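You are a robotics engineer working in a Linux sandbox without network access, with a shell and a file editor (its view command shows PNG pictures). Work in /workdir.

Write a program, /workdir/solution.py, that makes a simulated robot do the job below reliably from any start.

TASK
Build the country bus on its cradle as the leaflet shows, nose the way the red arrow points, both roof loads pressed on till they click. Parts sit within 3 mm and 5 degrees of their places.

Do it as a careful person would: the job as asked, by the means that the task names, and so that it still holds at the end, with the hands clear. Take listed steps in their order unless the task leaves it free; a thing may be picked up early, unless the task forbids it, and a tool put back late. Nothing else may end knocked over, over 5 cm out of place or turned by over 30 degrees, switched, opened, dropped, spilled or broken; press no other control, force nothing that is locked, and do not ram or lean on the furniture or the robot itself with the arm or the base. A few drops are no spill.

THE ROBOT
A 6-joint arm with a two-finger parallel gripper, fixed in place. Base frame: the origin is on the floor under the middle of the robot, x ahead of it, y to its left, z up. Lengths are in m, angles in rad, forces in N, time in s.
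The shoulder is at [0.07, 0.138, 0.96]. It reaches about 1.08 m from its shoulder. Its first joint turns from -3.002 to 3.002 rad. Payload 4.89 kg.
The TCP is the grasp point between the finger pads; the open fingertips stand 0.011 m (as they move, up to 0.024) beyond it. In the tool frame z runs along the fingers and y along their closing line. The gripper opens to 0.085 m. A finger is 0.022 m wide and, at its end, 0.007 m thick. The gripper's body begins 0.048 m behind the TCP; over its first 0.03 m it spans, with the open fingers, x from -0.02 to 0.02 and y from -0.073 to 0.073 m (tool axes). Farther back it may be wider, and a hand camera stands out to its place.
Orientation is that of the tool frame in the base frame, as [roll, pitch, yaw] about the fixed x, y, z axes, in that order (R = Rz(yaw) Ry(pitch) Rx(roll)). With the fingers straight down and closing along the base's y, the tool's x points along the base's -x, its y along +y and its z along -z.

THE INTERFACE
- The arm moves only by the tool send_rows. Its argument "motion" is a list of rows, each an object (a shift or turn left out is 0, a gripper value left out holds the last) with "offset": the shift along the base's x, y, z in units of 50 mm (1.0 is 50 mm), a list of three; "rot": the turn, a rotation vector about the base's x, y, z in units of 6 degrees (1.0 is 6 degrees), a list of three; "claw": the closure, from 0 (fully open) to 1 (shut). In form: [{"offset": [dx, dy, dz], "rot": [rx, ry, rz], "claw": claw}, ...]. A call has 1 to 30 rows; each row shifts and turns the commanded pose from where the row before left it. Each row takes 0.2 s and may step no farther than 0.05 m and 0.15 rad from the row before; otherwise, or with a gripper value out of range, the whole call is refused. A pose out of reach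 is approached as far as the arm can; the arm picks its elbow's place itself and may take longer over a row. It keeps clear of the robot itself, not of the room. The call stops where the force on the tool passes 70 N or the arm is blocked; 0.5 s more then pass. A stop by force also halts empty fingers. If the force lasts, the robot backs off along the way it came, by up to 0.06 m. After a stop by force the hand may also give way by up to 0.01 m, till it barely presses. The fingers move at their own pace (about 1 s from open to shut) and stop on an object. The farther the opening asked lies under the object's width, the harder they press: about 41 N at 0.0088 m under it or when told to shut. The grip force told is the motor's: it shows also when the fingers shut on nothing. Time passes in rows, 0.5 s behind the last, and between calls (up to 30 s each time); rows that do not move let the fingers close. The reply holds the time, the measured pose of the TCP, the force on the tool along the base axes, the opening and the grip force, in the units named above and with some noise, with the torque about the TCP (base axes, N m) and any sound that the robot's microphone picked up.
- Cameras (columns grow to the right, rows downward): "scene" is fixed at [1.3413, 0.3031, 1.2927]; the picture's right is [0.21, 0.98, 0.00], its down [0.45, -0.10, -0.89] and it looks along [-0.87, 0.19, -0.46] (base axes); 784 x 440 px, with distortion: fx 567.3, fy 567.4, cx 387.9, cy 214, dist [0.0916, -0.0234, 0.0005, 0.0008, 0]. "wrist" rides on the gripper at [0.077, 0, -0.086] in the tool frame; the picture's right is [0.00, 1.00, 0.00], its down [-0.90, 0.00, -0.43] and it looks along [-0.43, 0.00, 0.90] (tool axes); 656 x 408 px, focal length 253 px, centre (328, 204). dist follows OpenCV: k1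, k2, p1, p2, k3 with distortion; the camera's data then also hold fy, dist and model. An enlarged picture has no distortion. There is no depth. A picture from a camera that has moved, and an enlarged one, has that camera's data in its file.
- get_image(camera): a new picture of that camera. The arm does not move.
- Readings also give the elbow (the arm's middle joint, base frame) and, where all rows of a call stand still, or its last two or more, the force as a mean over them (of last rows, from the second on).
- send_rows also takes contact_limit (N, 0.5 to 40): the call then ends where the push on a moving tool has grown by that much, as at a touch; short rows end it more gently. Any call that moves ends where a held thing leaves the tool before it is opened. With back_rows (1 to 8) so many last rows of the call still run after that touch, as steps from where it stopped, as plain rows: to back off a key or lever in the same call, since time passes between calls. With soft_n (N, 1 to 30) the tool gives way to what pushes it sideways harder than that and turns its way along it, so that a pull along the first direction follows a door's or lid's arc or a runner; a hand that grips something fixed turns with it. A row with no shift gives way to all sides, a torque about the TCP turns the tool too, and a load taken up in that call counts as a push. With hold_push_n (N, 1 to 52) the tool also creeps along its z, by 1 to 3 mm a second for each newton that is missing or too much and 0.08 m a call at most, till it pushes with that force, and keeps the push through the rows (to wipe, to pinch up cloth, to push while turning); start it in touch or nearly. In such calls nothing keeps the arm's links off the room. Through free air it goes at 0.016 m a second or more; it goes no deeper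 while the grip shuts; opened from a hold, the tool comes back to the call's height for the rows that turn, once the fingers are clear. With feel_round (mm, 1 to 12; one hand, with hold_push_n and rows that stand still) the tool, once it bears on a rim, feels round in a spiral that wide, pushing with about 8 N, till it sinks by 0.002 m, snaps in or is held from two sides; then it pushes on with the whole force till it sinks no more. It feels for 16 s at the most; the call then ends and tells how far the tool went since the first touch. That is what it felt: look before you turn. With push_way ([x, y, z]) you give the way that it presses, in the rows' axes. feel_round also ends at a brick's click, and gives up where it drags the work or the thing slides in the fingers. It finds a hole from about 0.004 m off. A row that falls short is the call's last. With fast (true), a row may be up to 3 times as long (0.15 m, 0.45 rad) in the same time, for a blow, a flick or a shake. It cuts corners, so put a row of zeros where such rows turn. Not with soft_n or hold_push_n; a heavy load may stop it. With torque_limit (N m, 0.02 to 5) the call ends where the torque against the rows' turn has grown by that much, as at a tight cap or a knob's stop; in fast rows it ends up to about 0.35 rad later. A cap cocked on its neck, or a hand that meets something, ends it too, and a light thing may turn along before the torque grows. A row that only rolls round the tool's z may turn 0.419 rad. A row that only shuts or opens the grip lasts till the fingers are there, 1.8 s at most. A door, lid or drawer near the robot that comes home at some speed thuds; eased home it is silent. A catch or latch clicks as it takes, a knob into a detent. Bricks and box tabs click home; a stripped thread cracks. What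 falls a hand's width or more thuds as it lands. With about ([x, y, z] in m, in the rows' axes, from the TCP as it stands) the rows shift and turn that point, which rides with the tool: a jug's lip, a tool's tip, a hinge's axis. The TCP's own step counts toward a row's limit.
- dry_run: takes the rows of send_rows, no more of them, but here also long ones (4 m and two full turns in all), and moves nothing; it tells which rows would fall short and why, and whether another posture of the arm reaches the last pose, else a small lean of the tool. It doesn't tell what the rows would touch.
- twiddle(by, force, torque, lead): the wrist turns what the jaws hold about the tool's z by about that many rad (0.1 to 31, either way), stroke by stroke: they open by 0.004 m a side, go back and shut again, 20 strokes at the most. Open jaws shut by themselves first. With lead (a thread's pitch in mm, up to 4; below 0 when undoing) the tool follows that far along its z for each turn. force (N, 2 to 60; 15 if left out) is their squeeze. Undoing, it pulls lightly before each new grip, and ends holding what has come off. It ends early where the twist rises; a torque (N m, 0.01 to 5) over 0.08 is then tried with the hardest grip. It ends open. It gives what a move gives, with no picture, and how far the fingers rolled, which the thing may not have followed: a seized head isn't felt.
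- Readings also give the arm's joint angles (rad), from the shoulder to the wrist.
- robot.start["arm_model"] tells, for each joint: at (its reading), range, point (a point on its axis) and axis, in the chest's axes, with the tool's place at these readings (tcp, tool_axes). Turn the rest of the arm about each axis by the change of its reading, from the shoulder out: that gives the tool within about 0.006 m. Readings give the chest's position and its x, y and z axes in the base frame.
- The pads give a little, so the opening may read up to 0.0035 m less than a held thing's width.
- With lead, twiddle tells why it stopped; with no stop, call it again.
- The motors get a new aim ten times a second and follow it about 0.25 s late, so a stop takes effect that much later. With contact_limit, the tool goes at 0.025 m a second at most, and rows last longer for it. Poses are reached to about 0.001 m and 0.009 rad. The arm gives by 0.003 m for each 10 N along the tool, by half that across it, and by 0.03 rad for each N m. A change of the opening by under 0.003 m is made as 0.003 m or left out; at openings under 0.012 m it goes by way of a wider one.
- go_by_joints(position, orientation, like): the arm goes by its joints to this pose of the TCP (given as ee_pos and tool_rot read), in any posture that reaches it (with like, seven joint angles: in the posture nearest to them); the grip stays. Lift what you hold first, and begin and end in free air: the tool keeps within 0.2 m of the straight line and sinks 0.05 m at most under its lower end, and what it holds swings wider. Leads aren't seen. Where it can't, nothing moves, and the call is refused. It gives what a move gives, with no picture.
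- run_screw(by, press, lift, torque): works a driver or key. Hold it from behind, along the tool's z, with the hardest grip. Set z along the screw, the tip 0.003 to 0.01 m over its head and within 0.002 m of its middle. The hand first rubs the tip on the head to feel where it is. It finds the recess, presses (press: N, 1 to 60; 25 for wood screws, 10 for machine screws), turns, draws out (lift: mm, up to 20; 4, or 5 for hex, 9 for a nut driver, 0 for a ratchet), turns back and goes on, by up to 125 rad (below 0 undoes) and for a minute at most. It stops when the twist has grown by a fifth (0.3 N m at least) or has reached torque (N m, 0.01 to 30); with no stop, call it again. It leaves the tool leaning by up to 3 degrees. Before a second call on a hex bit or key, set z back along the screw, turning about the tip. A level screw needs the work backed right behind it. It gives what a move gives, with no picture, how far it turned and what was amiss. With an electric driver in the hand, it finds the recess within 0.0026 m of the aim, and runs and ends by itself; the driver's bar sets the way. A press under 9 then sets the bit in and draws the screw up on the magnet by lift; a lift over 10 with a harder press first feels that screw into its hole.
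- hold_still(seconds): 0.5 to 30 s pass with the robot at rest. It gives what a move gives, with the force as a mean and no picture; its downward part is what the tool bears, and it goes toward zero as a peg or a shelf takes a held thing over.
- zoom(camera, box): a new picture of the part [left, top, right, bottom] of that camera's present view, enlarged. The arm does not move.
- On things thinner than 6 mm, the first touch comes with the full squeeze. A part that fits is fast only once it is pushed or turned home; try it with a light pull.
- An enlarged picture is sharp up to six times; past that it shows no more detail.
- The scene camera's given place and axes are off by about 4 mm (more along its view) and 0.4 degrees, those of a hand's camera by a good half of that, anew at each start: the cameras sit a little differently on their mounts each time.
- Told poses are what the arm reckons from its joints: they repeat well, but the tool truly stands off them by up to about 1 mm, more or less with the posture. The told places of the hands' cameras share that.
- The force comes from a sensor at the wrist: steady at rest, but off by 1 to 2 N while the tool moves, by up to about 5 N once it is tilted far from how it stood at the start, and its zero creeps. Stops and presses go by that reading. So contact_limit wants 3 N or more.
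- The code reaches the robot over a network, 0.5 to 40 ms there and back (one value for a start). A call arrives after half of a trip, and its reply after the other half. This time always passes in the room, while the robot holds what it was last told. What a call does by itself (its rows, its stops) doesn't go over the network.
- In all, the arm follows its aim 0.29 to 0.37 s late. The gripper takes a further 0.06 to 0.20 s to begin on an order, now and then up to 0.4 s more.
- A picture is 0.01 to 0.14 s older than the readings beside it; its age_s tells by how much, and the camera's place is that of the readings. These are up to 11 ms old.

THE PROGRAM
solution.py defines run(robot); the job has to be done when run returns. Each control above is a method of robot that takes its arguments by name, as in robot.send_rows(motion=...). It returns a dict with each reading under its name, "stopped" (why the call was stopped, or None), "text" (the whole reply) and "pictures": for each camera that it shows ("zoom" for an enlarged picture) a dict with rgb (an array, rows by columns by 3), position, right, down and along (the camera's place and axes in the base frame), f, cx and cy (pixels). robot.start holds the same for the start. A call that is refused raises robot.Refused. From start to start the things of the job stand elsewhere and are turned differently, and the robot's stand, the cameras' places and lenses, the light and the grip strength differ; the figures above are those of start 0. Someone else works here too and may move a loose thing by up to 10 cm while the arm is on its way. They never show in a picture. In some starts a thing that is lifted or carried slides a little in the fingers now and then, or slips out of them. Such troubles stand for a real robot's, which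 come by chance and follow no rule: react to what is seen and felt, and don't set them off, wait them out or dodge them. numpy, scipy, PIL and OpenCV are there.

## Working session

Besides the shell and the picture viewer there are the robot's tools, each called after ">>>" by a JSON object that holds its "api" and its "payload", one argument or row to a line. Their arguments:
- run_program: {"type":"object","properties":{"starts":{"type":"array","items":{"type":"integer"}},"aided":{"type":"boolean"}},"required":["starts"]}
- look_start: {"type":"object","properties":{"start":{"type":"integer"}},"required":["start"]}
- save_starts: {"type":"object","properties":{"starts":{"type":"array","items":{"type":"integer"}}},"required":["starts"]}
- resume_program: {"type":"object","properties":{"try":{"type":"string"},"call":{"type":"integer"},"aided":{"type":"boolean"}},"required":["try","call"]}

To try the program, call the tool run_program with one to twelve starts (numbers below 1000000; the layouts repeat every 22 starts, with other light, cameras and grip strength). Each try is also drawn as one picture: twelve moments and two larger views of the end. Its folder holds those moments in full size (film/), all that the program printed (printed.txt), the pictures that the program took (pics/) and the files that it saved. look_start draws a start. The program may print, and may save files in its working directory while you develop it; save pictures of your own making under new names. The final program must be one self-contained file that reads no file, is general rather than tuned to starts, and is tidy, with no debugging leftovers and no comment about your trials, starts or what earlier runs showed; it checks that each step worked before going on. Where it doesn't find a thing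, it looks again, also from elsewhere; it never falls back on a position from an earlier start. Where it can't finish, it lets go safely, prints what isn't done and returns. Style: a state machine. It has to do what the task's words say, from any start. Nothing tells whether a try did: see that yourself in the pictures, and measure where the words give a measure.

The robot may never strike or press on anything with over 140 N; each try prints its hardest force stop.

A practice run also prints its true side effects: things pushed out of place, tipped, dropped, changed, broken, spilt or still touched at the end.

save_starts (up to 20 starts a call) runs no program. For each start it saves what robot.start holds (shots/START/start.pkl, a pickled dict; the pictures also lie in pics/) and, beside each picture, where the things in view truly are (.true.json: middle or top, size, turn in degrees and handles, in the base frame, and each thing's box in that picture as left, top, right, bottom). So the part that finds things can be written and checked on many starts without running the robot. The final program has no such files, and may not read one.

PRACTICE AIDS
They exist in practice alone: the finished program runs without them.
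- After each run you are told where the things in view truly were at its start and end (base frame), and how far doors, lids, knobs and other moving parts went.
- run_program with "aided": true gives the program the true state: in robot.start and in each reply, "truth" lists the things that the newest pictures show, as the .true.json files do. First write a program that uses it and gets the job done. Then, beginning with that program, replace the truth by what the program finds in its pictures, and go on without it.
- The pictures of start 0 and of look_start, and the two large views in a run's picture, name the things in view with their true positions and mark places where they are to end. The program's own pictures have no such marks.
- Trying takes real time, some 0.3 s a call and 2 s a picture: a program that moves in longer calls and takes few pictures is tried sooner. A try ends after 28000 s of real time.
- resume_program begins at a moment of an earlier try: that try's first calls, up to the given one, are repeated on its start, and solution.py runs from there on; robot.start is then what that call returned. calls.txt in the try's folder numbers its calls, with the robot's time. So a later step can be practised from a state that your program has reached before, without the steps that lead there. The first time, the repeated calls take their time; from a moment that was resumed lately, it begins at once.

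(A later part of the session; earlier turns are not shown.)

>>> {"api": "run_program", "payload": {
  "starts": [1,3,19,16]
}}

```text
start 1: the program ran to its end; ended at 987 s after 779 calls; force stops 0; side effects: none; picture: runs/014_start1/film.png
truly, at the start (base frame, m): bus chassis middle [0.303, 0.478, 0.759], turned -1.0 degrees; wheel set middle [0.149, 0.356, 0.76], turned -104.0 degrees; wheel set middle [0.28, 0.364, 0.76], turned 161.0 degrees; bus bumper middle [0.176, 0.702, 0.747], turned 26.0 degrees; bus bonnet middle [0.009, 0.388, 0.754], turned -132.0 degrees; bus body middle [0.64, 0.714, 0.755], turned -179.0 degrees; bus bench middle [0.496, 0.677, 0.761], turned 59.0 degrees; bus bench middle [0.453, 0.402, 0.761], turned -137.0 degrees; bus bench middle [0.366, 0.392, 0.761], turned 24.0 degrees; windscreen panel middle [0.523, 0.565, 0.78], turned 0.0 degrees; tail board middle [0.661, 0.351, 0.774], turned 128.0 degrees; spare wheel middle [0.595, 0.472, 0.755], turned 176.0 degrees; bus roof middle [0.037, 0.62, 0.753], turned -91.0 degrees; toy milk churn middle [0.377, 0.714, 0.753], turned -157.0 degrees; toy coffee sack middle [0.575, 0.402, 0.757], turned -78.0 degrees; baluster middle [-0.082, 0.61, 0.765], turned 0.0 degrees
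truly, at the end (base frame, m): bus chassis middle [0.331, 0.575, 0.785], turned 0.0 degrees; wheel set middle [0.415, 0.575, 0.776], turned 0.0 degrees; wheel set middle [0.263, 0.576, 0.776], turned -1.0 degrees; bus bumper middle [0.443, 0.575, 0.784], turned -1.0 degrees; bus bonnet middle [0.418, 0.575, 0.811], turned 0.0 degrees; bus body middle [0.3, 0.575, 0.812], turned 0.0 degrees; bus bench middle [0.3, 0.575, 0.827], turned 0.0 degrees; bus bench middle [0.342, 0.574, 0.827], turned 0.0 degrees; bus bench middle [0.258, 0.574, 0.827], turned 0.0 degrees; windscreen panel middle [0.379, 0.575, 0.84], turned 0.0 degrees; tail board middle [0.213, 0.575, 0.84], turned 0.0 degrees; bus roof middle [0.3, 0.575, 0.881], turned 0.0 degrees; toy milk churn middle [0.399, 0.76, 0.752], turned 83.0 degrees; toy coffee sack middle [0.26, 0.575, 0.897], turned -41.0 degrees; leaflet middle [0.42, 0.87, 0.873], turned 3.0 degrees
.0 
[ 935.9 #749]   inspect churn True q 0.69 [398.8  760.61 753.08] up [ 1.    0.04 -0.  ] cpu 0.4
[ 935.9 #749] plan churn -> make_room cpu 2.4 
[ 935.9 #749] make_room TROUBLE there is no way to take the churn
make_room: there is no way to take the churn
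[ 940.4 #750] recover churn -> find cpu 0.0 
[ 942.3 #753]   inspect churn True q 0.64 [398.77 760.61 753.11] up [ 1.    0.04 -0.  ] cpu 0.3
[ 942.3 #753] plan churn -> make_room cpu 2.4 
[ 942.3 #753] make_room TROUBLE there is no way to take the churn
make_room: there is no way to take the churn
[ 946.8 #754] recover churn -> find cpu 0.0 
[ 948.7 #757]   inspect churn True q 0.67 [398.83 760.34 753.1 ] up [ 1.    0.04 -0.  ] cpu 0.3
[ 948.7 #757] plan churn -> make_room cpu 2.5 
[ 948.7 #757] make_room TROUBLE there is no way to take the churn
make_room: there is no way to take the churn
[ 953.3 #758] recover churn -> find cpu 0.0 
[ 955.2 #761]   inspect churn True q 0.69 [398.52 760.39 753.09] up [ 1.    0.04 -0.  ] cpu 0.3
[ 955.2 #761] plan churn -> make_room cpu 2.3 
[ 955.2 #761] make_room TROUBLE there is no way to take the churn
make_room: there is no way to take the churn
[ 959.6 #762] recover churn -> find cpu 0.0 
[ 961.5 #765]   inspect churn True q 0.65 [398.81 760.22 753.12] up [ 1.    0.04 -0.  ] cpu 0.3
[ 961.5 #765] plan churn -> make_room cpu 2.3 
[ 961.5 #765] make_room TROUBLE there is no way to take the churn
make_room: there is no way to take the churn
[ 966.0 #766] recover churn -> find cpu 0.0 
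[ 967.8 #769]   inspect churn True q 0.67 [398.78 760.52 753.11] up [ 1.    0.04 -0.  ] cpu 0.3
[ 967.8 #769] plan churn -> make_room cpu 2.3 
[ 967.8 #769] make_room TROUBLE there is no way to take the churn
make_room: there is no way to take the churn
[ 972.3 #770] recover churn -> find cpu 0.0 
[ 974.1 #773]   inspect churn True q 0.68 [398.76 760.17 753.12] up [ 1.    0.04 -0.  ] cpu 0.3
[ 974.1 #773] plan churn -> make_room cpu 2.4 
[ 974.1 #773] make_room TROUBLE there is no way to take the churn
make_room: there is no way to take the churn
[ 978.7 #774] recover churn -> find cpu 0.0 
[ 980.5 #777]   inspect churn True q 0.67 [398.8  760.3  753.13] up [ 1.    0.04 -0.  ] cpu 0.3
[ 980.5 #777] plan churn -> make_room cpu 2.4 
[ 980.5 #777] make_room TROUBLE there is no way to take the churn
make_room: there is no way to take the churn
[ 985.1 #778] recover churn -> find cpu 0.0 
[ 985.1 #778] find churn -> finish cpu 0.0 
Not done: churn
[ 986.5 #779] finish churn -> None cpu 0.0

start 3: the program ran to its end; ended at 710 s after 567 calls; force stops 0; side effects: none; picture: runs/014_start3/film.png
truly, at the start (base frame, m): bus chassis middle [0.371, 0.377, 0.759], turned -127.0 degrees; wheel set middle [0.038, 0.595, 0.76], turned 133.0 degrees; wheel set middle [0.182, 0.735, 0.76], turned -6.0 degrees; bus bumper middle [0.074, 0.503, 0.747], turned 51.0 degrees; bus bonnet middle [0.239, 0.401, 0.754], turned 167.0 degrees; bus body middle [0.726, 0.501, 0.755], turned -151.0 degrees; bus bench middle [0.536, 0.73, 0.761], turned -152.0 degrees; bus bench middle [0.511, 0.541, 0.761], turned -139.0 degrees; bus bench middle [0.352, 0.741, 0.761], turned -134.0 degrees; windscreen panel middle [0.523, 0.615, 0.78], turned 0.0 degrees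; tail board middle [0.574, 0.469, 0.774], turned -155.0 degrees; spare wheel middle [0.636, 0.701, 0.755], turned -162.0 degrees; bus roof middle [0.056, 0.768, 0.753], turned -74.0 degrees; toy milk churn middle [0.266, 0.742, 0.753], turned -21.0 degrees; toy coffee sack middle [0.69, 0.742, 0.757], turned -111.0 degrees; baluster middle [-0.082, 0.66, 0.765], turned 0.0 degrees
truly, at the end (base frame, m): bus chassis middle [0.33, 0.626, 0.785], turned 0.0 degrees; wheel set middle [0.416, 0.625, 0.776], turned 0.0 degrees; wheel set middle [0.263, 0.627, 0.776], turned 0.0 degrees; bus bumper middle [0.442, 0.625, 0.784], turned -1.0 degrees; bus bonnet middle [0.417, 0.626, 0.811], turned 3.0 degrees; bus body middle [0.3, 0.625, 0.812], turned 0.0 degrees; bus bench middle [0.342, 0.625, 0.827], turned 0.0 degrees; bus bench middle [0.3, 0.625, 0.827], turned 0.0 degrees; bus bench middle [0.258, 0.625, 0.827], turned 0.0 degrees; windscreen panel middle [0.379, 0.625, 0.84], turned 0.0 degrees; tail board middle [0.213, 0.625, 0.84], turned 0.0 degrees; bus roof middle [0.3, 0.625, 0.881], turned 0.0 degrees; toy milk churn middle [0.33, 0.625, 0.898], turned -90.0 degrees; toy coffee sack middle [0.26, 0.625, 0.897], turned -44.0 degrees; leaflet middle [0.411, 0.915, 0.873], turned -4.0 degrees
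 #528] verify sack -> press cpu 0.3 [-0.23  0.21  1.6   0.44  0.   -0.  ] q 0.77
[ 658.7 #531]    stop: row 12: touch 15 F [-0.6  0.7  1.8] w 0.0 ['heard: snap']
[ 660.3 #532] press sack -> verify cpu 0.0 
[ 660.3 #534] verify sack -> accept cpu 0.3 [ 0.09  0.04  0.86  0.41  0.02 -0.  ] q 0.76
The sack is in place.
[ 665.1 #537]   inspect churn True q 0.74 [264.45 742.34 752.65] up [ 1. -0. -0.] cpu 0.4
[ 665.1 #537] plan churn -> pick cpu 1.6 w26 c0.6+0.3+4.1 lean 10>80 open 40 seat=True
[ 682.6 #544] pick churn -> carry cpu 0.2 opening 25.9 of 26.0
[ 689.2 #548]   held q 0.56 [-0.13  0.47  0.41 -0.01 -0.21  0.08] slip [-0.47  0.5  -0.01] cpu 0.4
[ 691.5 #552]   held q 0.45 [-0.3   0.55  0.77 -0.02 -0.6   0.12] slip [-0.35  0.44 -0.04] cpu 0.5
[ 694.1 #553]    stop: row 8: touch 5.0 F [1.7 2.3 0.5] w 0.0259 ['heard: snap']
[ 694.1 #553] insert churn -> release cpu 0.0 [-0.2   0.31  0.34  0.39  0.15  0.09]
[ 697.6 #557] verify churn -> accept cpu 0.2 [-0.18  0.35  0.17  0.19  0.13 -0.  ] q 0.59
The churn is in place.
[ 697.6 #557] find churn -> review cpu 0.0 
[ 708.0 #566]   review chassis [ 1.1   3.13 -3.48  1.36 -0.92 -0.75] col 0.97 seen 0.03
[ 708.0 #566]   review wheel set [ 0.59  1.34 -0.24 -0.75  0.   -0.19] col 0.76 seen 0.15
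[ 708.0 #566]   review wheel set [ 0.56  0.06 -0.34 -0.25  0.   -0.01] col 0.78 seen 0.18
[ 708.0 #566]   review bumper [ 1.25 -0.39 -0.17 -0.7  -0.03 -0.91] col 0.77 seen 0.21
[ 708.0 #566]   review bonnet [ 0.08  1.5  -0.11 -0.05  0.07  3.02] col 0.93 seen 0.53
[ 708.0 #566]   review body [ 0.91  0.27  0.38  0.45  0.05 -0.26] col 0.69 seen 0.22
[ 708.0 #566]   review bench [ 0.57 -0.33  0.09  0.2   0.22  0.76] col 0.49 seen 0.28
[ 708.0 #566]   review bench [ 0.2  -0.48  0.28 -0.01  0.25  1.89] col 0.47 seen 0.25
[ 708.0 #566]   review bench [ 1.02 -0.37 -0.27 -0.45 -0.21  1.34] col 0.59 seen 0.25
[ 708.0 #566]   review tail board [ 1.03  0.24  0.15  0.5  -0.19  0.03] col 0.49 seen 0.14
[ 708.0 #566]   review windscreen [ 1.09 -0.3  -0.32  0.2   0.27 -0.01] col 0.66 seen 0.17
[ 708.0 #566]   review spare wheel [ 0.55  0.04 -0.57 -0.    0.21  0.2 ] col 0.99 seen 0.07
[ 708.0 #566]   review roof [ 0.41 -0.2  -0.2   0.07  0.11  0.09] col 0.92 seen 0.61
[ 708.0 #566]   review sack [ 0.3  -0.26  0.72 -0.15  0.28  0.  ] col 0.84 seen 0.59
[ 708.0 #566]   review churn [ 0.43 -0.14 -0.01 -0.01  0.06 -0.  ] col 0.47 seen 0.73
[ 708.0 #566] review churn -> finish cpu 1.1 
The bus is built.
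[ 710.4 #567] finish churn -> None cpu 0.0

start 19: the program ran to its end; ended at 638 s after 470 calls; force stops 0; side effects: none; picture: runs/014_start19/film.png
truly, at the start (base frame, m): bus chassis middle [0.357, 0.514, 0.759], turned -2.0 degrees; wheel set middle [0.215, 0.445, 0.76], turned 65.0 degrees; wheel set middle [0.163, 0.728, 0.76], turned -90.0 degrees; bus bumper middle [0.232, 0.731, 0.747], turned 16.0 degrees; bus bonnet middle [0.122, 0.554, 0.754], turned 173.0 degrees; bus body middle [0.731, 0.812, 0.755], turned -58.0 degrees; bus bench middle [0.712, 0.469, 0.761], turned 124.0 degrees; bus bench middle [0.374, 0.722, 0.761], turned 138.0 degrees; bus bench middle [0.343, 0.379, 0.761], turned -3.0 degrees; windscreen panel middle [0.523, 0.615, 0.78], turned 0.0 degrees; tail board middle [0.536, 0.533, 0.774], turned 152.0 degrees; spare wheel middle [0.481, 0.739, 0.755], turned 45.0 degrees; bus roof middle [0.033, 0.702, 0.753], turned 102.0 degrees; toy milk churn middle [0.553, 0.416, 0.753], turned 147.0 degrees; toy coffee sack middle [0.753, 0.61, 0.757], turned 121.0 degrees
truly, at the end (base frame, m): bus chassis middle [0.331, 0.625, 0.785], turned 0.0 degrees; wheel set middle [0.416, 0.625, 0.776], turned 180.0 degrees; wheel set middle [0.263, 0.625, 0.776], turned 0.0 degrees; bus bumper middle [0.443, 0.625, 0.784], turned 0.0 degrees; bus bonnet middle [0.418, 0.625, 0.811], turned 0.0 degrees; bus body middle [0.299, 0.625, 0.812], turned 180.0 degrees; bus bench middle [0.341, 0.625, 0.827], turned 0.0 degrees; bus bench middle [0.258, 0.625, 0.827], turned 0.0 degrees; bus bench middle [0.3, 0.625, 0.827], turned 0.0 degrees; windscreen panel middle [0.378, 0.625, 0.84], turned 180.0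 degrees; tail board middle [0.212, 0.626, 0.84], turned 0.0 degrees; bus roof middle [0.299, 0.626, 0.881], turned 0.0 degrees; toy milk churn middle [0.329, 0.626, 0.898], turned -90.0 degrees; toy coffee sack middle [0.259, 0.626, 0.897], turned 112.0 degrees; leaflet middle [0.321, 0.915, 0.873], turned 4.0 degrees
  0.02]
[ 580.3 #432] verify sack -> accept cpu 0.4 [-0.31 -0.1   0.58 -0.29 -0.1  -0.  ] q 0.86
The sack is in place.
[ 586.5 #435]   inspect churn True q 0.83 [553.82 416.31 753.28] up [ 1.  0. -0.] cpu 0.5
[ 586.5 #435] plan churn -> pick cpu 2.2 w26 c0.3+0.7+2.8 lean 30>60 open 40 seat=True
[ 598.9 #441] pick churn -> carry cpu 0.1 opening 26.0 of 26.0
[ 604.5 #445]   held q 0.62 [ 0.53  0.33 -0.62 -0.    0.18 -0.  ] slip [0.03 0.27 0.31] cpu 0.6
[ 607.2 #449]   held q 0.59 [ 0.84  0.34 -1.07 -0.02  0.13 -0.03] slip [0.1  0.17 0.14] cpu 0.6
[ 610.1 #450]    stop: row 9: touch 5.0 F [ 0.2  1.9 -3.4] w 0.026 []
[ 610.1 #450] insert churn -> release cpu 0.0 [-0.41 -0.32  1.75  0.25 -0.07 -0.01]
[ 613.6 #454] verify churn -> press cpu 0.3 [-0.24 -0.07  1.45  0.2  -0.07 -0.  ] q 0.54
[ 621.7 #457]    stop: row 11: touch 15 F [-0.3 -0.8  1.6] w 0.0 ['heard: snap']
[ 623.3 #458] press churn -> verify cpu 0.0 
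[ 623.3 #460] verify churn -> accept cpu 0.4 [-0.11  0.76  0.35  0.07  0.01 -0.  ] q 0.39
The churn is in place.
[ 623.3 #460] find churn -> review cpu 0.0 
[ 635.7 #469]   review chassis [ 0.42 -0.07 -0.15 -0.22  0.5   0.27] col 0.74 seen 0.04
[ 635.7 #469]   review wheel set [ 0.11  0.16 -0.64 -0.61 -0.    0.07] col 0.70 seen 0.16
[ 635.7 #469]   review wheel set [ 0.66  0.15 -0.5  -0.29 -0.    0.35] col 0.66 seen 0.18
[ 635.7 #469]   review bumper [ 1.85 -0.1   0.31  0.82  0.24  0.13] col 0.66 seen 0.23
[ 635.7 #469]   review bonnet [ 0.33  0.28 -0.27  0.15  0.2   0.18] col 0.93 seen 0.54
[ 635.7 #469]   review body [ 0.09  0.26  0.37  0.49 -0.03 -0.09] col 0.65 seen 0.22
[ 635.7 #469]   review bench [ 0.22 -0.51 -0.11 -0.    0.27  0.64] col 0.61 seen 0.28
[ 635.7 #469]   review bench [ 0.58 -0.31 -0.49 -0.34 -0.16 -0.24] col 0.54 seen 0.25
[ 635.7 #469]   review bench [-0.26 -0.54 -0.12 -0.2   0.07  1.02] col 0.66 seen 0.25
[ 635.7 #469]   review tail board [ 0.62  0.43  0.14  0.04 -0.57  0.18] col 0.59 seen 0.14
[ 635.7 #469]   review windscreen [ 0.21  0.2  -0.3   0.37  0.02 -0.46] col 0.72 seen 0.17
[ 635.7 #469]   review spare wheel [ 0.25  0.51 -0.75 -0.    0.31  0.33] col 0.90 seen 0.07
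[ 635.7 #469]   review roof [-0.08  0.68 -0.27  0.03  0.11 -0.02] col 0.86 seen 0.61
[ 635.7 #469]   review sack [-0.14  0.75  0.7  -0.    0.21  0.  ] col 0.78 seen 0.67
[ 635.7 #469]   review churn [-0.09  0.69  0.01  0.01  0.12  0.  ] col 0.43 seen 0.71
[ 635.7 #469] review churn -> finish cpu 1.2 
The bus is built.
[ 638.1 #470] finish churn -> None cpu 0.0

start 16: the program ran to its end; ended at 858 s after 692 calls; force stops 0; side effects: none; picture: runs/014_start16/film.png
truly, at the start (base frame, m): bus chassis middle [0.454, 0.473, 0.759], turned 170.0 degrees; wheel set middle [0.223, 0.673, 0.76], turned 133.0 degrees; wheel set middle [0.379, 0.335, 0.76], turned 43.0 degrees; bus bumper middle [0.409, 0.68, 0.747], turned 41.0 degrees; bus bonnet middle [0.264, 0.455, 0.754], turned 92.0 degrees; bus body middle [0.848, 0.455, 0.755], turned -83.0 degrees; bus bench middle [0.712, 0.459, 0.761], turned -150.0 degrees; bus bench middle [0.5, 0.38, 0.761], turned -116.0 degrees; bus bench middle [0.516, 0.693, 0.761], turned 24.0 degrees; windscreen panel middle [0.623, 0.565, 0.78], turned 0.0 degrees; tail board middle [0.672, 0.305, 0.774], turned 6.0 degrees; spare wheel middle [0.582, 0.594, 0.756], turned 90.0 degrees; bus roof middle [0.105, 0.588, 0.753], turned -88.0 degrees; toy milk churn middle [0.67, 0.659, 0.753], turned -80.0 degrees; toy coffee sack middle [0.835, 0.682, 0.757], turned -142.0 degrees; baluster middle [0.018, 0.61, 0.765], turned 0.0 degrees
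truly, at the end (base frame, m): bus chassis middle [0.431, 0.575, 0.785], turned 0.0 degrees; wheel set middle [0.363, 0.575, 0.776], turned 0.0 degrees; wheel set middle [0.516, 0.574, 0.776], turned 180.0 degrees; bus bumper middle [0.542, 0.575, 0.784], turned 0.0 degrees; bus bonnet middle [0.518, 0.574, 0.811], turned 0.0 degrees; bus body middle [0.4, 0.575, 0.812], turned 179.0 degrees; bus bench middle [0.675, 0.404, 0.747], turned 85.0 degrees; bus bench middle [0.4, 0.575, 0.827], turned -1.0 degrees; bus bench middle [0.358, 0.576, 0.827], turned -1.0 degrees; windscreen panel middle [0.615, 0.564, 0.78], turned 0.0 degrees; tail board middle [0.672, 0.305, 0.774], turned 6.0 degrees; spare wheel middle [0.582, 0.594, 0.756], turned 90.0 degrees; bus roof middle [0.105, 0.588, 0.753], turned -88.0 degrees; toy milk churn middle [0.67, 0.659, 0.753], turned -80.0 degrees; toy coffee sack middle [0.835, 0.682, 0.757], turned -142.0 degrees; lacquer tin middle [0.965, 0.51, 0.771], turned 0.0 degrees
4.16 747.38] up [-0.83  0.   -0.57] cpu 0.4
[ 821.7 #662] plan bench -> make_room cpu 0.4 
[ 821.7 #662] make_room TROUBLE there is no way to take the bench
make_room: there is no way to take the bench
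[ 824.3 #663] recover bench -> find cpu 0.0 
[ 826.2 #666]   inspect bench True q 0.88 [675.33 404.06 747.35] up [-0.83  0.   -0.57] cpu 0.4
[ 826.2 #666] plan bench -> make_room cpu 0.4 
[ 826.2 #666] make_room TROUBLE there is no way to take the bench
make_room: there is no way to take the bench
[ 828.8 #667] recover bench -> find cpu 0.0 
[ 830.7 #670]   inspect bench True q 0.88 [675.42 404.13 747.49] up [-0.83  0.   -0.56] cpu 0.4
[ 830.7 #670] plan bench -> make_room cpu 0.4 
[ 830.7 #670] make_room TROUBLE there is no way to take the bench
make_room: there is no way to take the bench
[ 833.3 #671] recover bench -> find cpu 0.0 
[ 835.2 #674]   inspect bench True q 0.88 [675.57 403.92 747.52] up [-0.83  0.   -0.56] cpu 0.4
[ 835.2 #674] plan bench -> make_room cpu 0.5 
[ 835.2 #674] make_room TROUBLE there is no way to take the bench
make_room: there is no way to take the bench
[ 837.9 #675] recover bench -> find cpu 0.0 
[ 839.8 #678]   inspect bench True q 0.87 [675.44 404.19 747.5 ] up [-0.83  0.   -0.56] cpu 0.4
[ 839.8 #678] plan bench -> make_room cpu 0.5 
[ 839.8 #678] make_room TROUBLE there is no way to take the bench
make_room: there is no way to take the bench
[ 842.5 #679] recover bench -> find cpu 0.0 
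[ 844.4 #682]   inspect bench True q 0.88 [675.63 404.03 747.43] up [-0.83  0.   -0.56] cpu 0.4
[ 844.4 #682] plan bench -> make_room cpu 0.5 
[ 844.4 #682] make_room TROUBLE there is no way to take the bench
make_room: there is no way to take the bench
[ 847.1 #683] recover bench -> find cpu 0.0 
[ 849.0 #686]   inspect bench True q 0.87 [675.3  404.11 747.51] up [-0.83  0.   -0.56] cpu 0.4
[ 849.0 #686] plan bench -> make_room cpu 0.5 
[ 849.0 #686] make_room TROUBLE there is no way to take the bench
make_room: there is no way to take the bench
[ 851.6 #687] recover bench -> find cpu 0.0 
[ 853.5 #690]   inspect bench True q 0.88 [675.49 404.16 747.4 ] up [-0.83  0.   -0.56] cpu 0.4
[ 853.5 #690] plan bench -> make_room cpu 0.5 
[ 853.5 #690] make_room TROUBLE there is no way to take the bench
make_room: there is no way to take the bench
[ 856.2 #691] recover bench -> find cpu 0.0 
[ 856.2 #691] find bench -> finish cpu 0.0 
Not done: bench, tail board, windscreen, spare wheel, roof, sack, churn
[ 857.7 #692] finish bench -> None cpu 0.0
```

```bash
cd /workdir; cat > tmp/ev.sh <<'E'
#!/bin/bash
# events only
f=$1/log.txt; [ -f $f ] || f=$1/printed.txt
grep -v -e 'is in place' -e 'touch 5.0' -e '  review' -e 'pick .*-> carry' -e '-> accept' -e 'insert .*-> release' -e '^[a-z_]*: ' -e 'mount' $f | awk '
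/ held q/ { if (match($0,/q [0-9.]+ \[[^]]*\]/)) { s=substr($0,RSTART+2,RLENGTH-2); gsub(/[\[\]]/," ",s); split(s,a," "); m=0; for(i=2;i<=7;i++){v=a[i]<0?-a[i]:a[i]; if(v>m)m=v}; if (a[1]<0.4||m>2) print; } next }
/ plan .*seat=True/ { if ($0 ~ /lean [0-3]?[0-9]>[0-3]?[0-9] /) next }
/ inspect .* True q 0.[6-9]/ { if (!t) next }
{ t=($0 ~ /TROUBLE|track_down|recover|forget/); print }' | cut -c1-${2:-170}
E
chmod +x tmp/ev.sh; for s in 1 3 16; do echo == $s; tmp/ev.sh runs/014_start$s | awk '/make_room TROUBLE/{n++} n<1' ; done
```

```text
== 1
[  30.5 #19] locate  -> survey cpu 9.6 
[  94.9 #106]   inspect spare wheel False q 0.24 [649.54 375.82 822.36] up [-0.  1. -0.] cpu 0.7
[ 114.8 #118] survey  -> find cpu 17.2 cradle:0.81 chassis:0.66 body:0.62 bench:0.79 bench:0.86 windscreen:0.67 tail board:0.70 wheel set:0.70 sack:0.89 bumper:0.73 rack:
[ 197.3 #177]   held q 0.77 [ 0.31 -0.57  2.93 -0.2   0.01  0.03] slip [ 0.27  0.01 -0.1 ] cpu 0.5
[ 200.0 #181]   held q 0.73 [ 0.33 -0.44  3.02 -0.22  0.02 -0.  ] slip [ 0.1  -0.06 -0.13] cpu 0.5
[ 227.1 #199]   held q 0.66 [ 0.75  0.06 -0.71 -0.    2.3   0.02] slip [ 0.58 -0.17 -0.2 ] cpu 0.4
[ 272.2 #228]    stop: row 4: touch 10.0 F [-0.1  0.9  0.3] w 0.04 []
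[ 273.6 #229] insert TROUBLE the bonnet does not go in
[ 275.2 #230] recover bonnet -> carry cpu 0.0 
[ 279.1 #237]   held q 0.80 [ 0.33 -0.5   2.08 -0.11 -0.92  0.23] slip [ 0.08 -0.02 -0.04] cpu 0.2
[ 287.3 #245]   inspect body True q 0.63 [640.19 714.72 755.13] up [ 0.01 -0.01  1.  ] cpu 0.6
[ 309.4 #260]   held q 0.56 [ 0.47  0.43 -3.7   0.17  0.07  0.08] slip [-0.    0.81  3.14] cpu 0.8
[ 318.0 #276]   held q 0.56 [ 0.36  0.55 -2.06  0.18  0.15  0.07] slip [-0.    0.77  1.47] cpu 0.8
[ 320.2 #277] align TROUBLE the body can't be lined up
[ 321.8 #278] recover body -> carry cpu 0.0 
[ 336.8 #294]   inspect bench True q 0.68 [366.32 392.33 761.43] up [0.01 0.   1.  ] cpu 0.4
[ 353.4 #304]   held q 0.78 [ 1.29 -0.1   5.8   0.17  0.93 -0.29] slip [-0.25 -0.72 -0.41] cpu 0.5
[ 355.9 #308]   held q 0.57 [ -8.02  -0.17   3.15   0.09 -23.1    0.07] slip [-0.3  -0.68 -0.49] cpu 0.5
[ 358.3 #312]   held q 0.65 [-10.62   0.17  -0.76  -0.41 -27.6    0.04] slip [ 0.04 -0.41 -0.53] cpu 0.5
[ 360.3 #315]   held q 0.72 [-11.37  -0.06   0.15  -0.47 -29.95   0.02] slip [-0.14 -0.44 -0.64] cpu 0.2
[ 361.9 #318]   held q 0.76 [-11.26  -0.24   0.81  -0.45 -29.35  -0.  ] slip [ 0.03 -0.44 -0.4 ] cpu 0.2
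[ 365.4 #320]    stop: row 4: touch 10.0 F [ 0.4  1.3 -0.9] w 0.006 []
[ 367.1 #321] insert TROUBLE the bench does not go in
[ 368.7 #322] recover bench -> carry cpu 0.0 
[ 370.3 #325]   held q 0.76 [-11.31  -0.2    1.11  -0.42 -29.01  -0.1 ] slip [-0.06 -0.53 -0.33] cpu 0.2
[ 372.4 #329]   held q 0.68 [-11.52   0.48  -0.6   -0.58 -31.52   0.14] slip [-0.2  -0.63 -0.23] cpu 0.5
[ 374.3 #332]   held q 0.81 [-10.56  -0.09  -1.06  -0.77 -29.3    0.2 ] slip [-0.06 -0.47 -0.08] cpu 0.2
[ 375.8 #335]   held q 0.80 [-11.05   0.11  -0.05  -0.79 -29.41   0.18] slip [ 0.03 -0.59 -0.38] cpu 0.2
[ 377.3 #338]   held q 0.80 [-11.42   0.09   0.7   -0.73 -29.51   0.11] slip [ 0.01 -0.6  -0.44] cpu 0.2
[ 381.1 #340]    stop: row 4: touch 10.0 F [0.6 2.  0.5] w 0.006 []
[ 382.7 #341] insert TROUBLE the bench does not go in
[ 384.3 #342] recover bench -> carry cpu 0.0 
[ 385.9 #345]   held q 0.76 [-11.34  -0.02   1.09  -0.64 -29.3    0.  ] slip [ 0.01 -0.57 -0.3 ] cpu 0.2
[ 388.0 #348]   held q 0.77 [-11.5    0.     1.22  -0.67 -29.09   0.04] slip [-0.02 -0.46 -0.57] cpu 0.2
[ 391.9 #350]    stop: row 4: touch 10.0 F [ 1.1  1.4 -0.6] w 0.006 []
[ 393.5 #351] insert TROUBLE the bench does not go in
[ 395.1 #352] recover bench -> divert cpu 0.0 
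[ 395.1 #352] divert bench -> carry cpu 0.4 
[ 399.4 #355]   held q 0.75 [-11.63  -0.18   0.67  -0.56 -29.01  -0.08] slip [0. 0. 0.] cpu 0.1
[ 401.2 #356] align TROUBLE the bench was held up on its way down
[ 402.8 #357] recover bench -> divert cpu 0.0 
[ 402.8 #357] divert bench -> carry cpu 0.4 
[ 404.8 #360]   held q 0.79 [-11.89   0.03   0.46  -0.46 -28.85  -0.19] slip [0. 0. 0.] cpu 0.1
[ 406.6 #361] align TROUBLE the bench was held up on its way down
[ 408.2 #362] recover bench -> lower cpu 0.0 
[ 411.4 #364] lower bench -> release cpu 0.1 
[ 414.7 #366] release bench -> find cpu 0.0 
[ 430.2 #379]   held q 0.81 [0.83 0.18 3.01 0.09 0.52 0.06] slip [-0.14 -0.55 -0.41] cpu 0.5
[ 432.6 #382]   held q 0.84 [ 1.02 -0.11  2.89 -0.28 -0.05  0.35] slip [-0.04 -0.76 -0.66] cpu 0.3
[ 456.9 #398]    stop: row 12: the held thing left the tool None F [ 0.2  0.2 -0.9] w 0.0 ['heard: thud']
[ 456.9 #398] carry TROUBLE the arm stopped: stopped in row 12: the held thing left the tool; the commanded pose is now the measured one
[ 456.9 #398]   forget bench [341.1  603.05 872.84]
[ 458.7 #399] recover bench -> find cpu 0.0 
[ 460.8 #402]   track_down bench False lacks False cpu 0.6
[ 468.8 #408]   forget churn [377.39 714.88 751.52]
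[ 468.8 #408]   inspect bench True q 0.51 [371.71 718.66 751.74] up [ 1.   -0.   -0.02] cpu 1.4
[ 468.8 #408] find bench -> find cpu 2.0 
[ 480.2 #420]   inspect churn True q 0.57 [399.22 760.44 752.53] up [ 1.   -0.04  0.01] cpu 1.6
[ 480.2 #420]   track_down churn False lacks False cpu 2.5
[ 483.3 #423]   inspect bench True q 0.83 [371.81 718.53 752.06] up [ 1.   -0.   -0.02] cpu 0.5
[ 483.3 #423] plan bench -> pick cpu 2.3 w46 c0.2+0.2+0.1 lean 1>0 open 60 seat=False
[ 510.5 #439] release bench -> find cpu 0.0 
[ 512.8 #442] plan bench -> pick cpu 0.9 w46 c0.8+1.4+1.6 lean 40>50 open 60 seat=False
[ 531.9 #452]   held q 0.78 [ 2.23 -0.15  2.45  0.01  4.78 -0.05] slip [-0.29 -0.03 -0.22] cpu 0.1
[ 533.7 #455]   held q 0.83 [ 2.05 -0.07  2.15  0.04  4.71 -0.03] slip [-0.05 -0.05 -0.17] cpu 0.1
[ 538.6 #458] release bench -> find cpu 0.0 
[ 589.7 #496]   held q 0.72 [ -8.79  -0.53  -2.59  -0.43 -24.04   0.27] slip [-0.18 -0.46 -0.72] cpu 0.5
[ 592.1 #500]   held q 0.76 [ 0.01 -0.48 -1.3  -0.14 -5.76  0.24] slip [-0.19 -0.55 -0.19] cpu 0.5
[ 594.4 #504]   held q 0.71 [ -8.69  -0.9   -2.76  -0.25 -24.3    0.33] slip [-0.09 -0.22 -0.6 ] cpu 0.5
[ 596.6 #508]   held q 0.76 [-0.21 -0.66 -1.31  0.02 -6.14  0.12] slip [ 0.13 -0.42 -0.6 ] cpu 0.4
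[ 598.8 #512]   held q 0.79 [ -9.11  -0.88  -2.81  -0.06 -24.17   0.38] slip [-0.07 -0.29 -0.81] cpu 0.5
[ 601.0 #513] align TROUBLE the bench can't be lined up
[ 602.6 #514] recover bench -> carry cpu 0.0 
[ 604.2 #518]   held q 0.76 [-0.34 -0.67 -0.57  0.06 -4.26  0.2 ] slip [-0.13 -0.49 -0.28] cpu 0.5
[ 606.5 #521]   held q 0.83 [ 0.19 -0.97 -0.46 -0.14 -4.35  0.25] slip [-0.03 -0.42 -0.7 ] cpu 0.3
[ 608.4 #524]   held q 0.82 [-0.18 -0.96 -0.56 -0.26 -4.57  0.23] slip [-0.2  -0.45 -0.71] cpu 0.3
[ 615.4 #527] insert TROUBLE the bench does not go in
[ 617.0 #528] recover bench -> carry cpu 0.0 
[ 618.6 #531]   held q 0.83 [-0.19 -0.78 -0.51 -0.22 -4.48  0.27] slip [ 0.03 -0.2  -1.03] cpu 0.3
[ 620.8 #534]   held q 0.84 [ 0.25 -0.95 -0.61 -0.27 -4.04  0.27] slip [ 0.08 -0.4  -0.62] cpu 0.3
[ 627.5 #537] insert TROUBLE the bench does not go in
[ 629.1 #538] recover bench -> divert cpu 0.0 
[ 629.1 #538] divert bench -> carry cpu 0.4 
[ 639.7 #547] release bench -> find cpu 0.0 
[ 691.6 #581]   held q 0.85 [ 0.65  0.11  4.34 -0.11  0.13 -0.04] slip [ 0.37 -0.17 -0.03] cpu 0.4
[ 693.8 #584]   held q 0.81 [ 0.69  0.1   4.45 -0.08  0.16 -0.07] slip [ 0.4  -0.17 -0.16] cpu 0.2
[ 742.1 #622] track_down TROUBLE the arm fell short
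[ 742.1 #622] find TROUBLE the arm fell short
[ 743.0 #623] recover spare wheel -> find cpu 0.0 
[ 751.7 #630]   track_down spare wheel True lacks False cpu 0.5
[ 755.0 #633]   inspect spare wheel True q 0.94 [595.74 471.85 755.93] up [ 0.  1. -0.] cpu 0.2
[ 773.2 #643]   held q 0.84 [ 0.2  -0.38  0.    0.01 -3.67  0.03] slip [ 0.05 -0.06 -0.21] cpu 0.3
[ 776.3 #646]   held q 0.72 [ 0.32 -0.19 -0.11  0.01 -4.09  0.04] slip [-0.29 -0.17 -0.26] cpu 0.3
[ 861.4 #701]   inspect churn True q 0.55 [399.02 760.13 752.55] up [ 1.    0.04 -0.01] cpu 1.3
[ 861.4 #701] plan churn -> make_room cpu 2.1 
== 3
[  30.4 #20] locate  -> survey cpu 11.0 
[ 106.2 #125] survey  -> find cpu 19.6 cradle:0.87 chassis:0.80 body:0.72 bench:0.81 bench:0.82 bonnet:0.69 windscreen:0.70 tail board:0.58 sack:0.79 rack:0.72 bench:0.89
[ 363.8 #299]   held q 0.65 [ -8.28   0.08  -2.6   -0.16 -23.45  -0.13] slip [ 0.12 -0.63 -0.48] cpu 0.6
[ 366.2 #303]   held q 0.62 [ -9.15  -0.13  -2.52  -0.27 -23.57  -0.13] slip [ 0.12 -0.32 -0.22] cpu 0.5
[ 368.1 #307]   held q 0.66 [-11.9   -0.26  -3.63  -0.02 -29.09  -0.18] slip [ 0.32 -0.3  -0.34] cpu 0.5
[ 369.9 #310]   held q 0.77 [-11.98  -0.37  -2.98  -0.11 -28.34  -0.19] slip [ 0.04 -0.32 -0.2 ] cpu 0.3
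[ 373.7 #312]    stop: row 4: touch 10.0 F [-0.5  0.6  0.4] w 0.0059 []
[ 375.6 #313] insert TROUBLE the bench does not go in
[ 377.3 #314] recover bench -> carry cpu 0.0 
[ 378.9 #318]   held q 0.78 [-0.53  0.01 -0.75 -0.42 -4.95 -0.07] slip [ 0.17 -0.18 -0.28] cpu 0.5
[ 381.4 #321]   held q 0.81 [ 0.03 -0.02 -0.88 -0.6  -4.67  0.01] slip [ 0.26 -0.1  -0.51] cpu 0.3
[ 383.6 #324]   held q 0.79 [ 0.02  0.06 -0.97 -0.69 -4.29  0.12] slip [ 0.3  -0.13 -0.58] cpu 0.3
[ 390.6 #327] insert TROUBLE the bench does not go in
[ 392.2 #328] recover bench -> carry cpu 0.0 
[ 393.9 #331]   held q 0.80 [-0.1   0.01 -0.87 -0.67 -4.28  0.23] slip [ 0.09  0.05 -0.63] cpu 0.3
[ 396.1 #335]   held q 0.61 [ -9.11  -0.12  -1.86  -0.5  -23.37   0.17] slip [ 0.29 -0.02 -0.44] cpu 0.6
[ 398.4 #339]   held q 0.56 [ -0.92  -0.03  -2.39  -0.31 -21.87   0.2 ] slip [ 0.25 -0.19 -0.28] cpu 0.5
[ 400.4 #343]   held q 0.52 [ -0.54  -0.07  -1.2   -0.26 -24.27   0.13] slip [ 0.18 -0.25 -0.42] cpu 0.5
[ 402.3 #347]   held q 0.57 [ -0.6   -0.02   0.49  -0.05 -23.67   0.16] slip [ 0.19 -0.41 -0.23] cpu 0.5
[ 404.1 #351]   held q 0.42 [  1.76  -0.05   0.07  -0.27 -20.66   0.15] slip [ 0.18 -0.16 -0.39] cpu 0.5
[ 405.9 #352] align TROUBLE the bench can't be lined up
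[ 407.6 #353] recover bench -> divert cpu 0.0 
[ 407.6 #353] divert bench -> carry cpu 0.5 
[ 411.6 #357]   held q 0.47 [-15.93  -0.03  -3.15  -0.02 -44.61   0.06] slip [0. 0. 0.] cpu 0.3
[ 413.8 #361]   held q 0.57 [-11.62  -0.12  -8.71  -0.28 -35.1    0.21] slip [0. 0. 0.] cpu 0.2
[ 415.5 #365]   held q 0.74 [-12.61   0.28  -3.72  -0.13 -29.98   0.03] slip [0. 0. 0.] cpu 0.2
[ 417.0 #368]   held q 0.74 [-12.22   0.09  -3.59  -0.2  -29.15   0.02] slip [0. 0. 0.] cpu 0.1
[ 418.7 #369] align TROUBLE the bench was held up on its way down
[ 420.4 #370] recover bench -> divert cpu 0.0 
[ 420.4 #370] divert bench -> carry cpu 0.4 
[ 422.5 #373]   held q 0.72 [-12.45   0.03  -3.34  -0.2  -28.3   -0.  ] slip [0. 0. 0.] cpu 0.1
[ 424.3 #374] align TROUBLE the bench was held up on its way down
[ 425.9 #375] recover bench -> lower cpu 0.0 
[ 429.2 #377] lower bench -> release cpu 0.1 
[ 432.6 #379] release bench -> find cpu 0.0 
[ 456.9 #399] verify bench -> find cpu 0.3 [ 0.21 -1.48  1.72  0.77 -0.62 -0.23] q 0.82
[ 651.4 #528] verify sack -> press cpu 0.3 [-0.23  0.21  1.6   0.44  0.   -0.  ] q 0.77
[ 658.7 #531]    stop: row 12: touch 15 F [-0.6  0.7  1.8] w 0.0 ['heard: snap']
[ 660.3 #532] press sack -> verify cpu 0.0 
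[ 665.1 #537] plan churn -> pick cpu 1.6 w26 c0.6+0.3+4.1 lean 10>80 open 40 seat=True
[ 697.6 #557] find churn -> review cpu 0.0 
[ 708.0 #566] review churn -> finish cpu 1.1 
The bus is built.
[ 710.4 #567] finish churn -> None cpu 0.0 
== 16
[  31.6 #20] locate  -> survey cpu 11.3 
[ 107.5 #109] survey  -> find cpu 17.9 cradle:0.83 chassis:0.65 body:0.57 bench:0.87 windscreen:0.75 tail board:0.85 wheel set:0.74 sack:0.70 churn:0.68 rack:0.74 roof:0.
[ 236.4 #199]   held q 0.53 [-0.34  0.95  0.34  0.03  2.29 -0.11] slip [ 0.25  0.21 -0.18] cpu 0.4
[ 306.0 #240]    stop: row 12: the held thing left the tool None F [ 0.2 -0.7 -0.2] w 0.0481 []
[ 306.0 #240] carry TROUBLE the arm stopped: stopped in row 12: the held thing left the tool; the commanded pose is now the measured one
[ 306.0 #240]   forget body [672.58 539.48 867.27]
[ 307.8 #241] recover body -> find cpu 0.0 
[ 318.9 #251]   forget bench [712.43 460.4  761.08]
[ 318.9 #251]   inspect body True q 0.60 [708.02 501.29 766.88] up [ 0.1  -0.09  0.99] cpu 3.2
[ 318.9 #251]   track_down body False lacks False cpu 4.3
[ 328.0 #257]   inspect body True q 0.61 [707.75 501.11 767.25] up [ 0.1  -0.09  0.99] cpu 1.8
[ 328.0 #257] find body -> find cpu 6.1 
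[ 331.5 #260]   track_down bench False lacks False cpu 0.4
[ 339.5 #266]   inspect body True q 0.62 [707.46 500.97 767.48] up [ 0.1  -0.09  0.99] cpu 1.8
[ 390.8 #306]   held q 0.76 [ 0.36  0.96 -1.73  0.28 -5.81 -0.61] slip [ 0.2  -0.39 -0.43] cpu 0.6
[ 392.6 #310]   held q 0.79 [-0.58  0.99 -1.51  0.02 -6.89 -0.63] slip [ 0.05 -0.1  -0.6 ] cpu 0.5
[ 397.5 #312]    stop: row 5: touch 10.0 F [-0.5 -0.2  0.6] w 0.0061 []
[ 399.6 #313] insert TROUBLE the bench does not go in
[ 401.2 #314] recover bench -> carry cpu 0.0 
[ 402.9 #317]   held q 0.77 [-0.17  0.88 -1.82  0.01 -6.04 -0.66] slip [ 0.37 -0.02 -0.58] cpu 0.3
[ 405.0 #321]   held q 0.78 [-0.29  0.69 -1.54  0.01 -7.   -0.72] slip [ 0.05 -0.11 -0.57] cpu 0.5
[ 409.8 #323]    stop: row 4: touch 10.0 F [-0.2 -0.4  0.7] w 0.0061 []
[ 411.8 #324] insert TROUBLE the bench does not go in
[ 413.4 #325] recover bench -> carry cpu 0.0 
[ 415.1 #328]   held q 0.80 [ 0.03  1.   -1.92  0.04 -6.18 -0.65] slip [ 0.33 -0.13 -0.55] cpu 0.3
[ 417.3 #332]   held q 0.78 [-0.35  1.16 -1.71 -0.04 -6.84 -0.59] slip [ 0.09 -0.24 -0.58] cpu 0.5
[ 422.2 #334]    stop: row 5: touch 10.0 F [-0.6 -0.7  1. ] w 0.0061 []
[ 424.2 #335] insert TROUBLE the bench does not go in
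[ 425.9 #336] recover bench -> divert cpu 0.0 
[ 425.9 #336] divert bench -> carry cpu 0.5 
[ 430.1 #339]   held q 0.81 [-0.33  1.04 -1.96 -0.13 -6.14 -0.72] slip [ 0.16 -0.41 -0.24] cpu 0.1
[ 432.1 #342]   held q 0.79 [-0.24  1.08 -2.34 -0.06 -6.39 -0.7 ] slip [ 0.23 -0.33 -0.05] cpu 0.1
[ 434.6 #344]    stop: row 4: touch 10.0 F [-0.2  0.5  0.3] w 0.0061 []
[ 435.8 #345] insert TROUBLE the bench does not go in
[ 437.5 #346] recover bench -> divert cpu 0.0 
[ 437.5 #346] divert bench -> carry cpu 0.5 
[ 439.6 #349]   held q 0.82 [-0.07  1.11 -1.78 -0.07 -6.22 -0.81] slip [ 0.23 -0.34 -0.07] cpu 0.1
[ 441.6 #352]   held q 0.80 [ 0.04  1.03 -2.05 -0.07 -5.96 -0.74] slip [ 0.24 -0.35 -0.07] cpu 0.1
[ 444.1 #354]    stop: row 4: touch 10.0 F [0.  0.4 0.8] w 0.0061 []
[ 445.3 #355] insert TROUBLE the bench does not go in
[ 447.0 #356] recover bench -> lower cpu 0.0 
[ 450.4 #358] lower bench -> release cpu 0.1 
[ 454.0 #360] release bench -> find cpu 0.0 
[ 472.4 #381]   held q 0.76 [ 0.42  1.38 -1.27 -0.42 -5.09 -0.77] slip [-0.02 -0.49 -0.6 ] cpu 0.5
[ 474.2 #385]   held q 0.78 [-0.12  1.33 -1.53 -0.6  -6.59 -0.89] slip [ 0.24 -0.1  -0.57] cpu 0.5
[ 476.1 #389]   held q 0.67 [ -8.03   0.99  -2.78   0.09 -22.18  -1.08] slip [ 0.35 -0.11 -0.6 ] cpu 0.5
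[ 478.3 #393]   held q 0.79 [-0.2   1.26 -1.64 -0.57 -6.49 -0.44] slip [ 0.2  -0.34 -0.57] cpu 0.5
[ 480.5 #394] align TROUBLE the bench can't be lined up
[ 482.1 #395] recover bench -> carry cpu 0.0 
[ 483.8 #398]   held q 0.79 [ 0.11  1.32 -1.68 -0.56 -5.81 -0.66] slip [ 0.16 -0.3  -0.65] cpu 0.3
[ 485.9 #402]   held q 0.68 [ -8.07   1.32  -2.69  -0.04 -22.42  -0.95] slip [ 0.23 -0.02 -0.49] cpu 0.5
[ 488.2 #406]   held q 0.80 [-11.46   1.04  -3.72  -0.2  -27.98  -0.71] slip [ 0.06 -0.34 -0.45] cpu 0.4
[ 489.9 #409]   held q 0.73 [-11.5    0.94  -3.63  -0.24 -28.04  -0.74] slip [ 0.25 -0.32 -0.29] cpu 0.2
[ 491.4 #413]   held q 0.78 [-11.42   1.04  -3.51  -0.26 -28.2   -0.76] slip [ 0.16 -0.24 -0.12] cpu 0.4
[ 495.4 #415]    stop: row 4: touch 10.0 F [0.4 2.  0. ] w 0.0061 []
[ 497.0 #416] insert TROUBLE the bench does not go in
[ 498.6 #417] recover bench -> carry cpu 0.0 
[ 500.3 #420]   held q 0.77 [-11.35   0.96  -3.42  -0.33 -28.    -0.8 ] slip [ 0.03 -0.08 -0.2 ] cpu 0.2
[ 502.4 #423]   held q 0.78 [-11.42   0.89  -3.51  -0.37 -27.98  -0.82] slip [ 0.4  -0.24 -0.43] cpu 0.2
[ 506.3 #425]    stop: row 4: touch 10.0 F [0.1 1.7 0.7] w 0.0061 []
[ 508.0 #426] insert TROUBLE the bench does not go in
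[ 509.6 #427] recover bench -> divert cpu 0.0 
[ 509.6 #427] divert bench -> carry cpu 0.5 
[ 513.8 #430]   held q 0.74 [-11.61   1.21  -3.83  -0.33 -27.82  -0.82] slip [0. 0. 0.] cpu 0.1
[ 515.6 #431] align TROUBLE the bench was held up on its way down
[ 517.2 #432] recover bench -> divert cpu 0.0 
[ 517.2 #432] divert bench -> carry cpu 0.5 
[ 519.4 #435]   held q 0.76 [-11.49   1.07  -3.8   -0.41 -27.9   -0.84] slip [0. 0. 0.] cpu 0.1
[ 521.2 #436] align TROUBLE the bench was held up on its way down
[ 522.8 #437] recover bench -> lower cpu 0.0 
[ 526.1 #439] lower bench -> release cpu 0.1 
[ 529.7 #441] release bench -> find cpu 0.0 
[ 571.6 #472]    stop: row 10: the held thing left the tool None F [-0.4 -0.2 -0.1] w 0.0 ['heard: thud']
[ 571.6 #472] carry TROUBLE the arm stopped: stopped in row 10: the held thing left the tool; the commanded pose is now the measured one
[ 571.6 #472]   forget bench [477.87 441.67 872.47]
[ 573.4 #473] recover bench -> find cpu 0.0 
[ 575.5 #476]   track_down bench False lacks False cpu 0.4
[ 578.5 #479]   inspect bench True q 0.67 [486.59 441.36 751.26] up [1.   0.01 0.01] cpu 0.5
[ 578.5 #479] plan bench -> pick cpu 2.0 w46 c0.3+0.0+0.0 lean 1>0 open 60 seat=False
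[ 604.2 #494] release bench -> find cpu 0.0 
[ 606.3 #497] plan bench -> pick cpu 0.9 w46 c0.8+1.4+1.6 lean 40>50 open 60 seat=False
[ 625.8 #507]   held q 0.81 [1.95 0.41 2.18 0.04 4.87 0.07] slip [ 0.18 -0.23 -0.41] cpu 0.1
[ 627.1 #510]   held q 0.78 [ 1.47 -0.06  2.88  0.04  4.7   0.03] slip [ 0.16 -0.29 -0.44] cpu 0.1
[ 628.9 #513]   held q 0.76 [1.74 0.26 2.63 0.02 4.87 0.07] slip [ 0.06 -0.38 -0.42] cpu 0.1
[ 633.8 #516] release bench -> find cpu 0.0 
[ 652.5 #526]    stop: row 13: the held thing left the tool None F [-0.8 -0.6  0.1] w 0.0 ['heard: thud']
[ 652.5 #526] carry TROUBLE the arm stopped: stopped in row 13: the held thing left the tool; the commanded pose is now the measured one
[ 652.5 #526]   forget bench [427.85 528.56 873.39]
[ 654.4 #527] recover bench -> find cpu 0.0 
[ 656.5 #530]   track_down bench False lacks False cpu 0.3
[ 659.4 #533]   inspect bench True q 0.94 [373.89 485.68 751.1 ] up [1. 0. 0.] cpu 0.5
[ 659.4 #533] plan bench -> pick cpu 1.7 w46 c0.3+0.0+0.0 lean 0>0 open 60 seat=False
[ 681.1 #548] release bench -> find cpu 0.0 
[ 683.2 #551] plan bench -> pick cpu 0.9 w46 c0.8+1.3+1.6 lean 40>50 open 60 seat=False
[ 701.6 #559]    stop: row 15: the held thing left the tool None F [-2.5 -0.7 -0.1] w 0.036 []
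[ 701.6 #559] carry TROUBLE the arm stopped: stopped in row 15: the held thing left the tool; the commanded pose is now the measured one
[ 701.6 #559]   forget bench [388.89 387.31 802.69]
[ 703.4 #560] recover bench -> find cpu 0.0 
[ 706.1 #563]   track_down bench False lacks False cpu 0.3
[ 709.0 #566]   inspect bench True q 0.75 [371.7  373.52 750.9 ] up [ 1.  0. -0.] cpu 0.4
[ 709.0 #566] plan bench -> pick cpu 0.9 w46 c0.8+1.5+1.6 lean 40>50 open 60 seat=False
[ 723.2 #575]   held q 0.75 [ 1.89 -0.21  1.85  0.04  5.08 -0.07] slip [ 0.36 -0.38 -0.56] cpu 0.1
[ 724.6 #578]   held q 0.84 [ 1.75 -0.11  2.07  0.13  5.19 -0.08] slip [ 0.53 -0.26 -0.57] cpu 0.1
[ 726.3 #581]   held q 0.80 [ 1.66 -0.07  2.22  0.19  5.17 -0.05] slip [ 0.43 -0.26 -0.52] cpu 0.1
[ 731.0 #584] release bench -> find cpu 0.0 
[ 750.5 #597]   held q 0.77 [ 1.4  -0.01  0.21 -0.03  3.08 -0.62] slip [ 0.15 -0.47 -0.69] cpu 0.4
[ 767.5 #614] plan bench -> make_room cpu 0.5 
```

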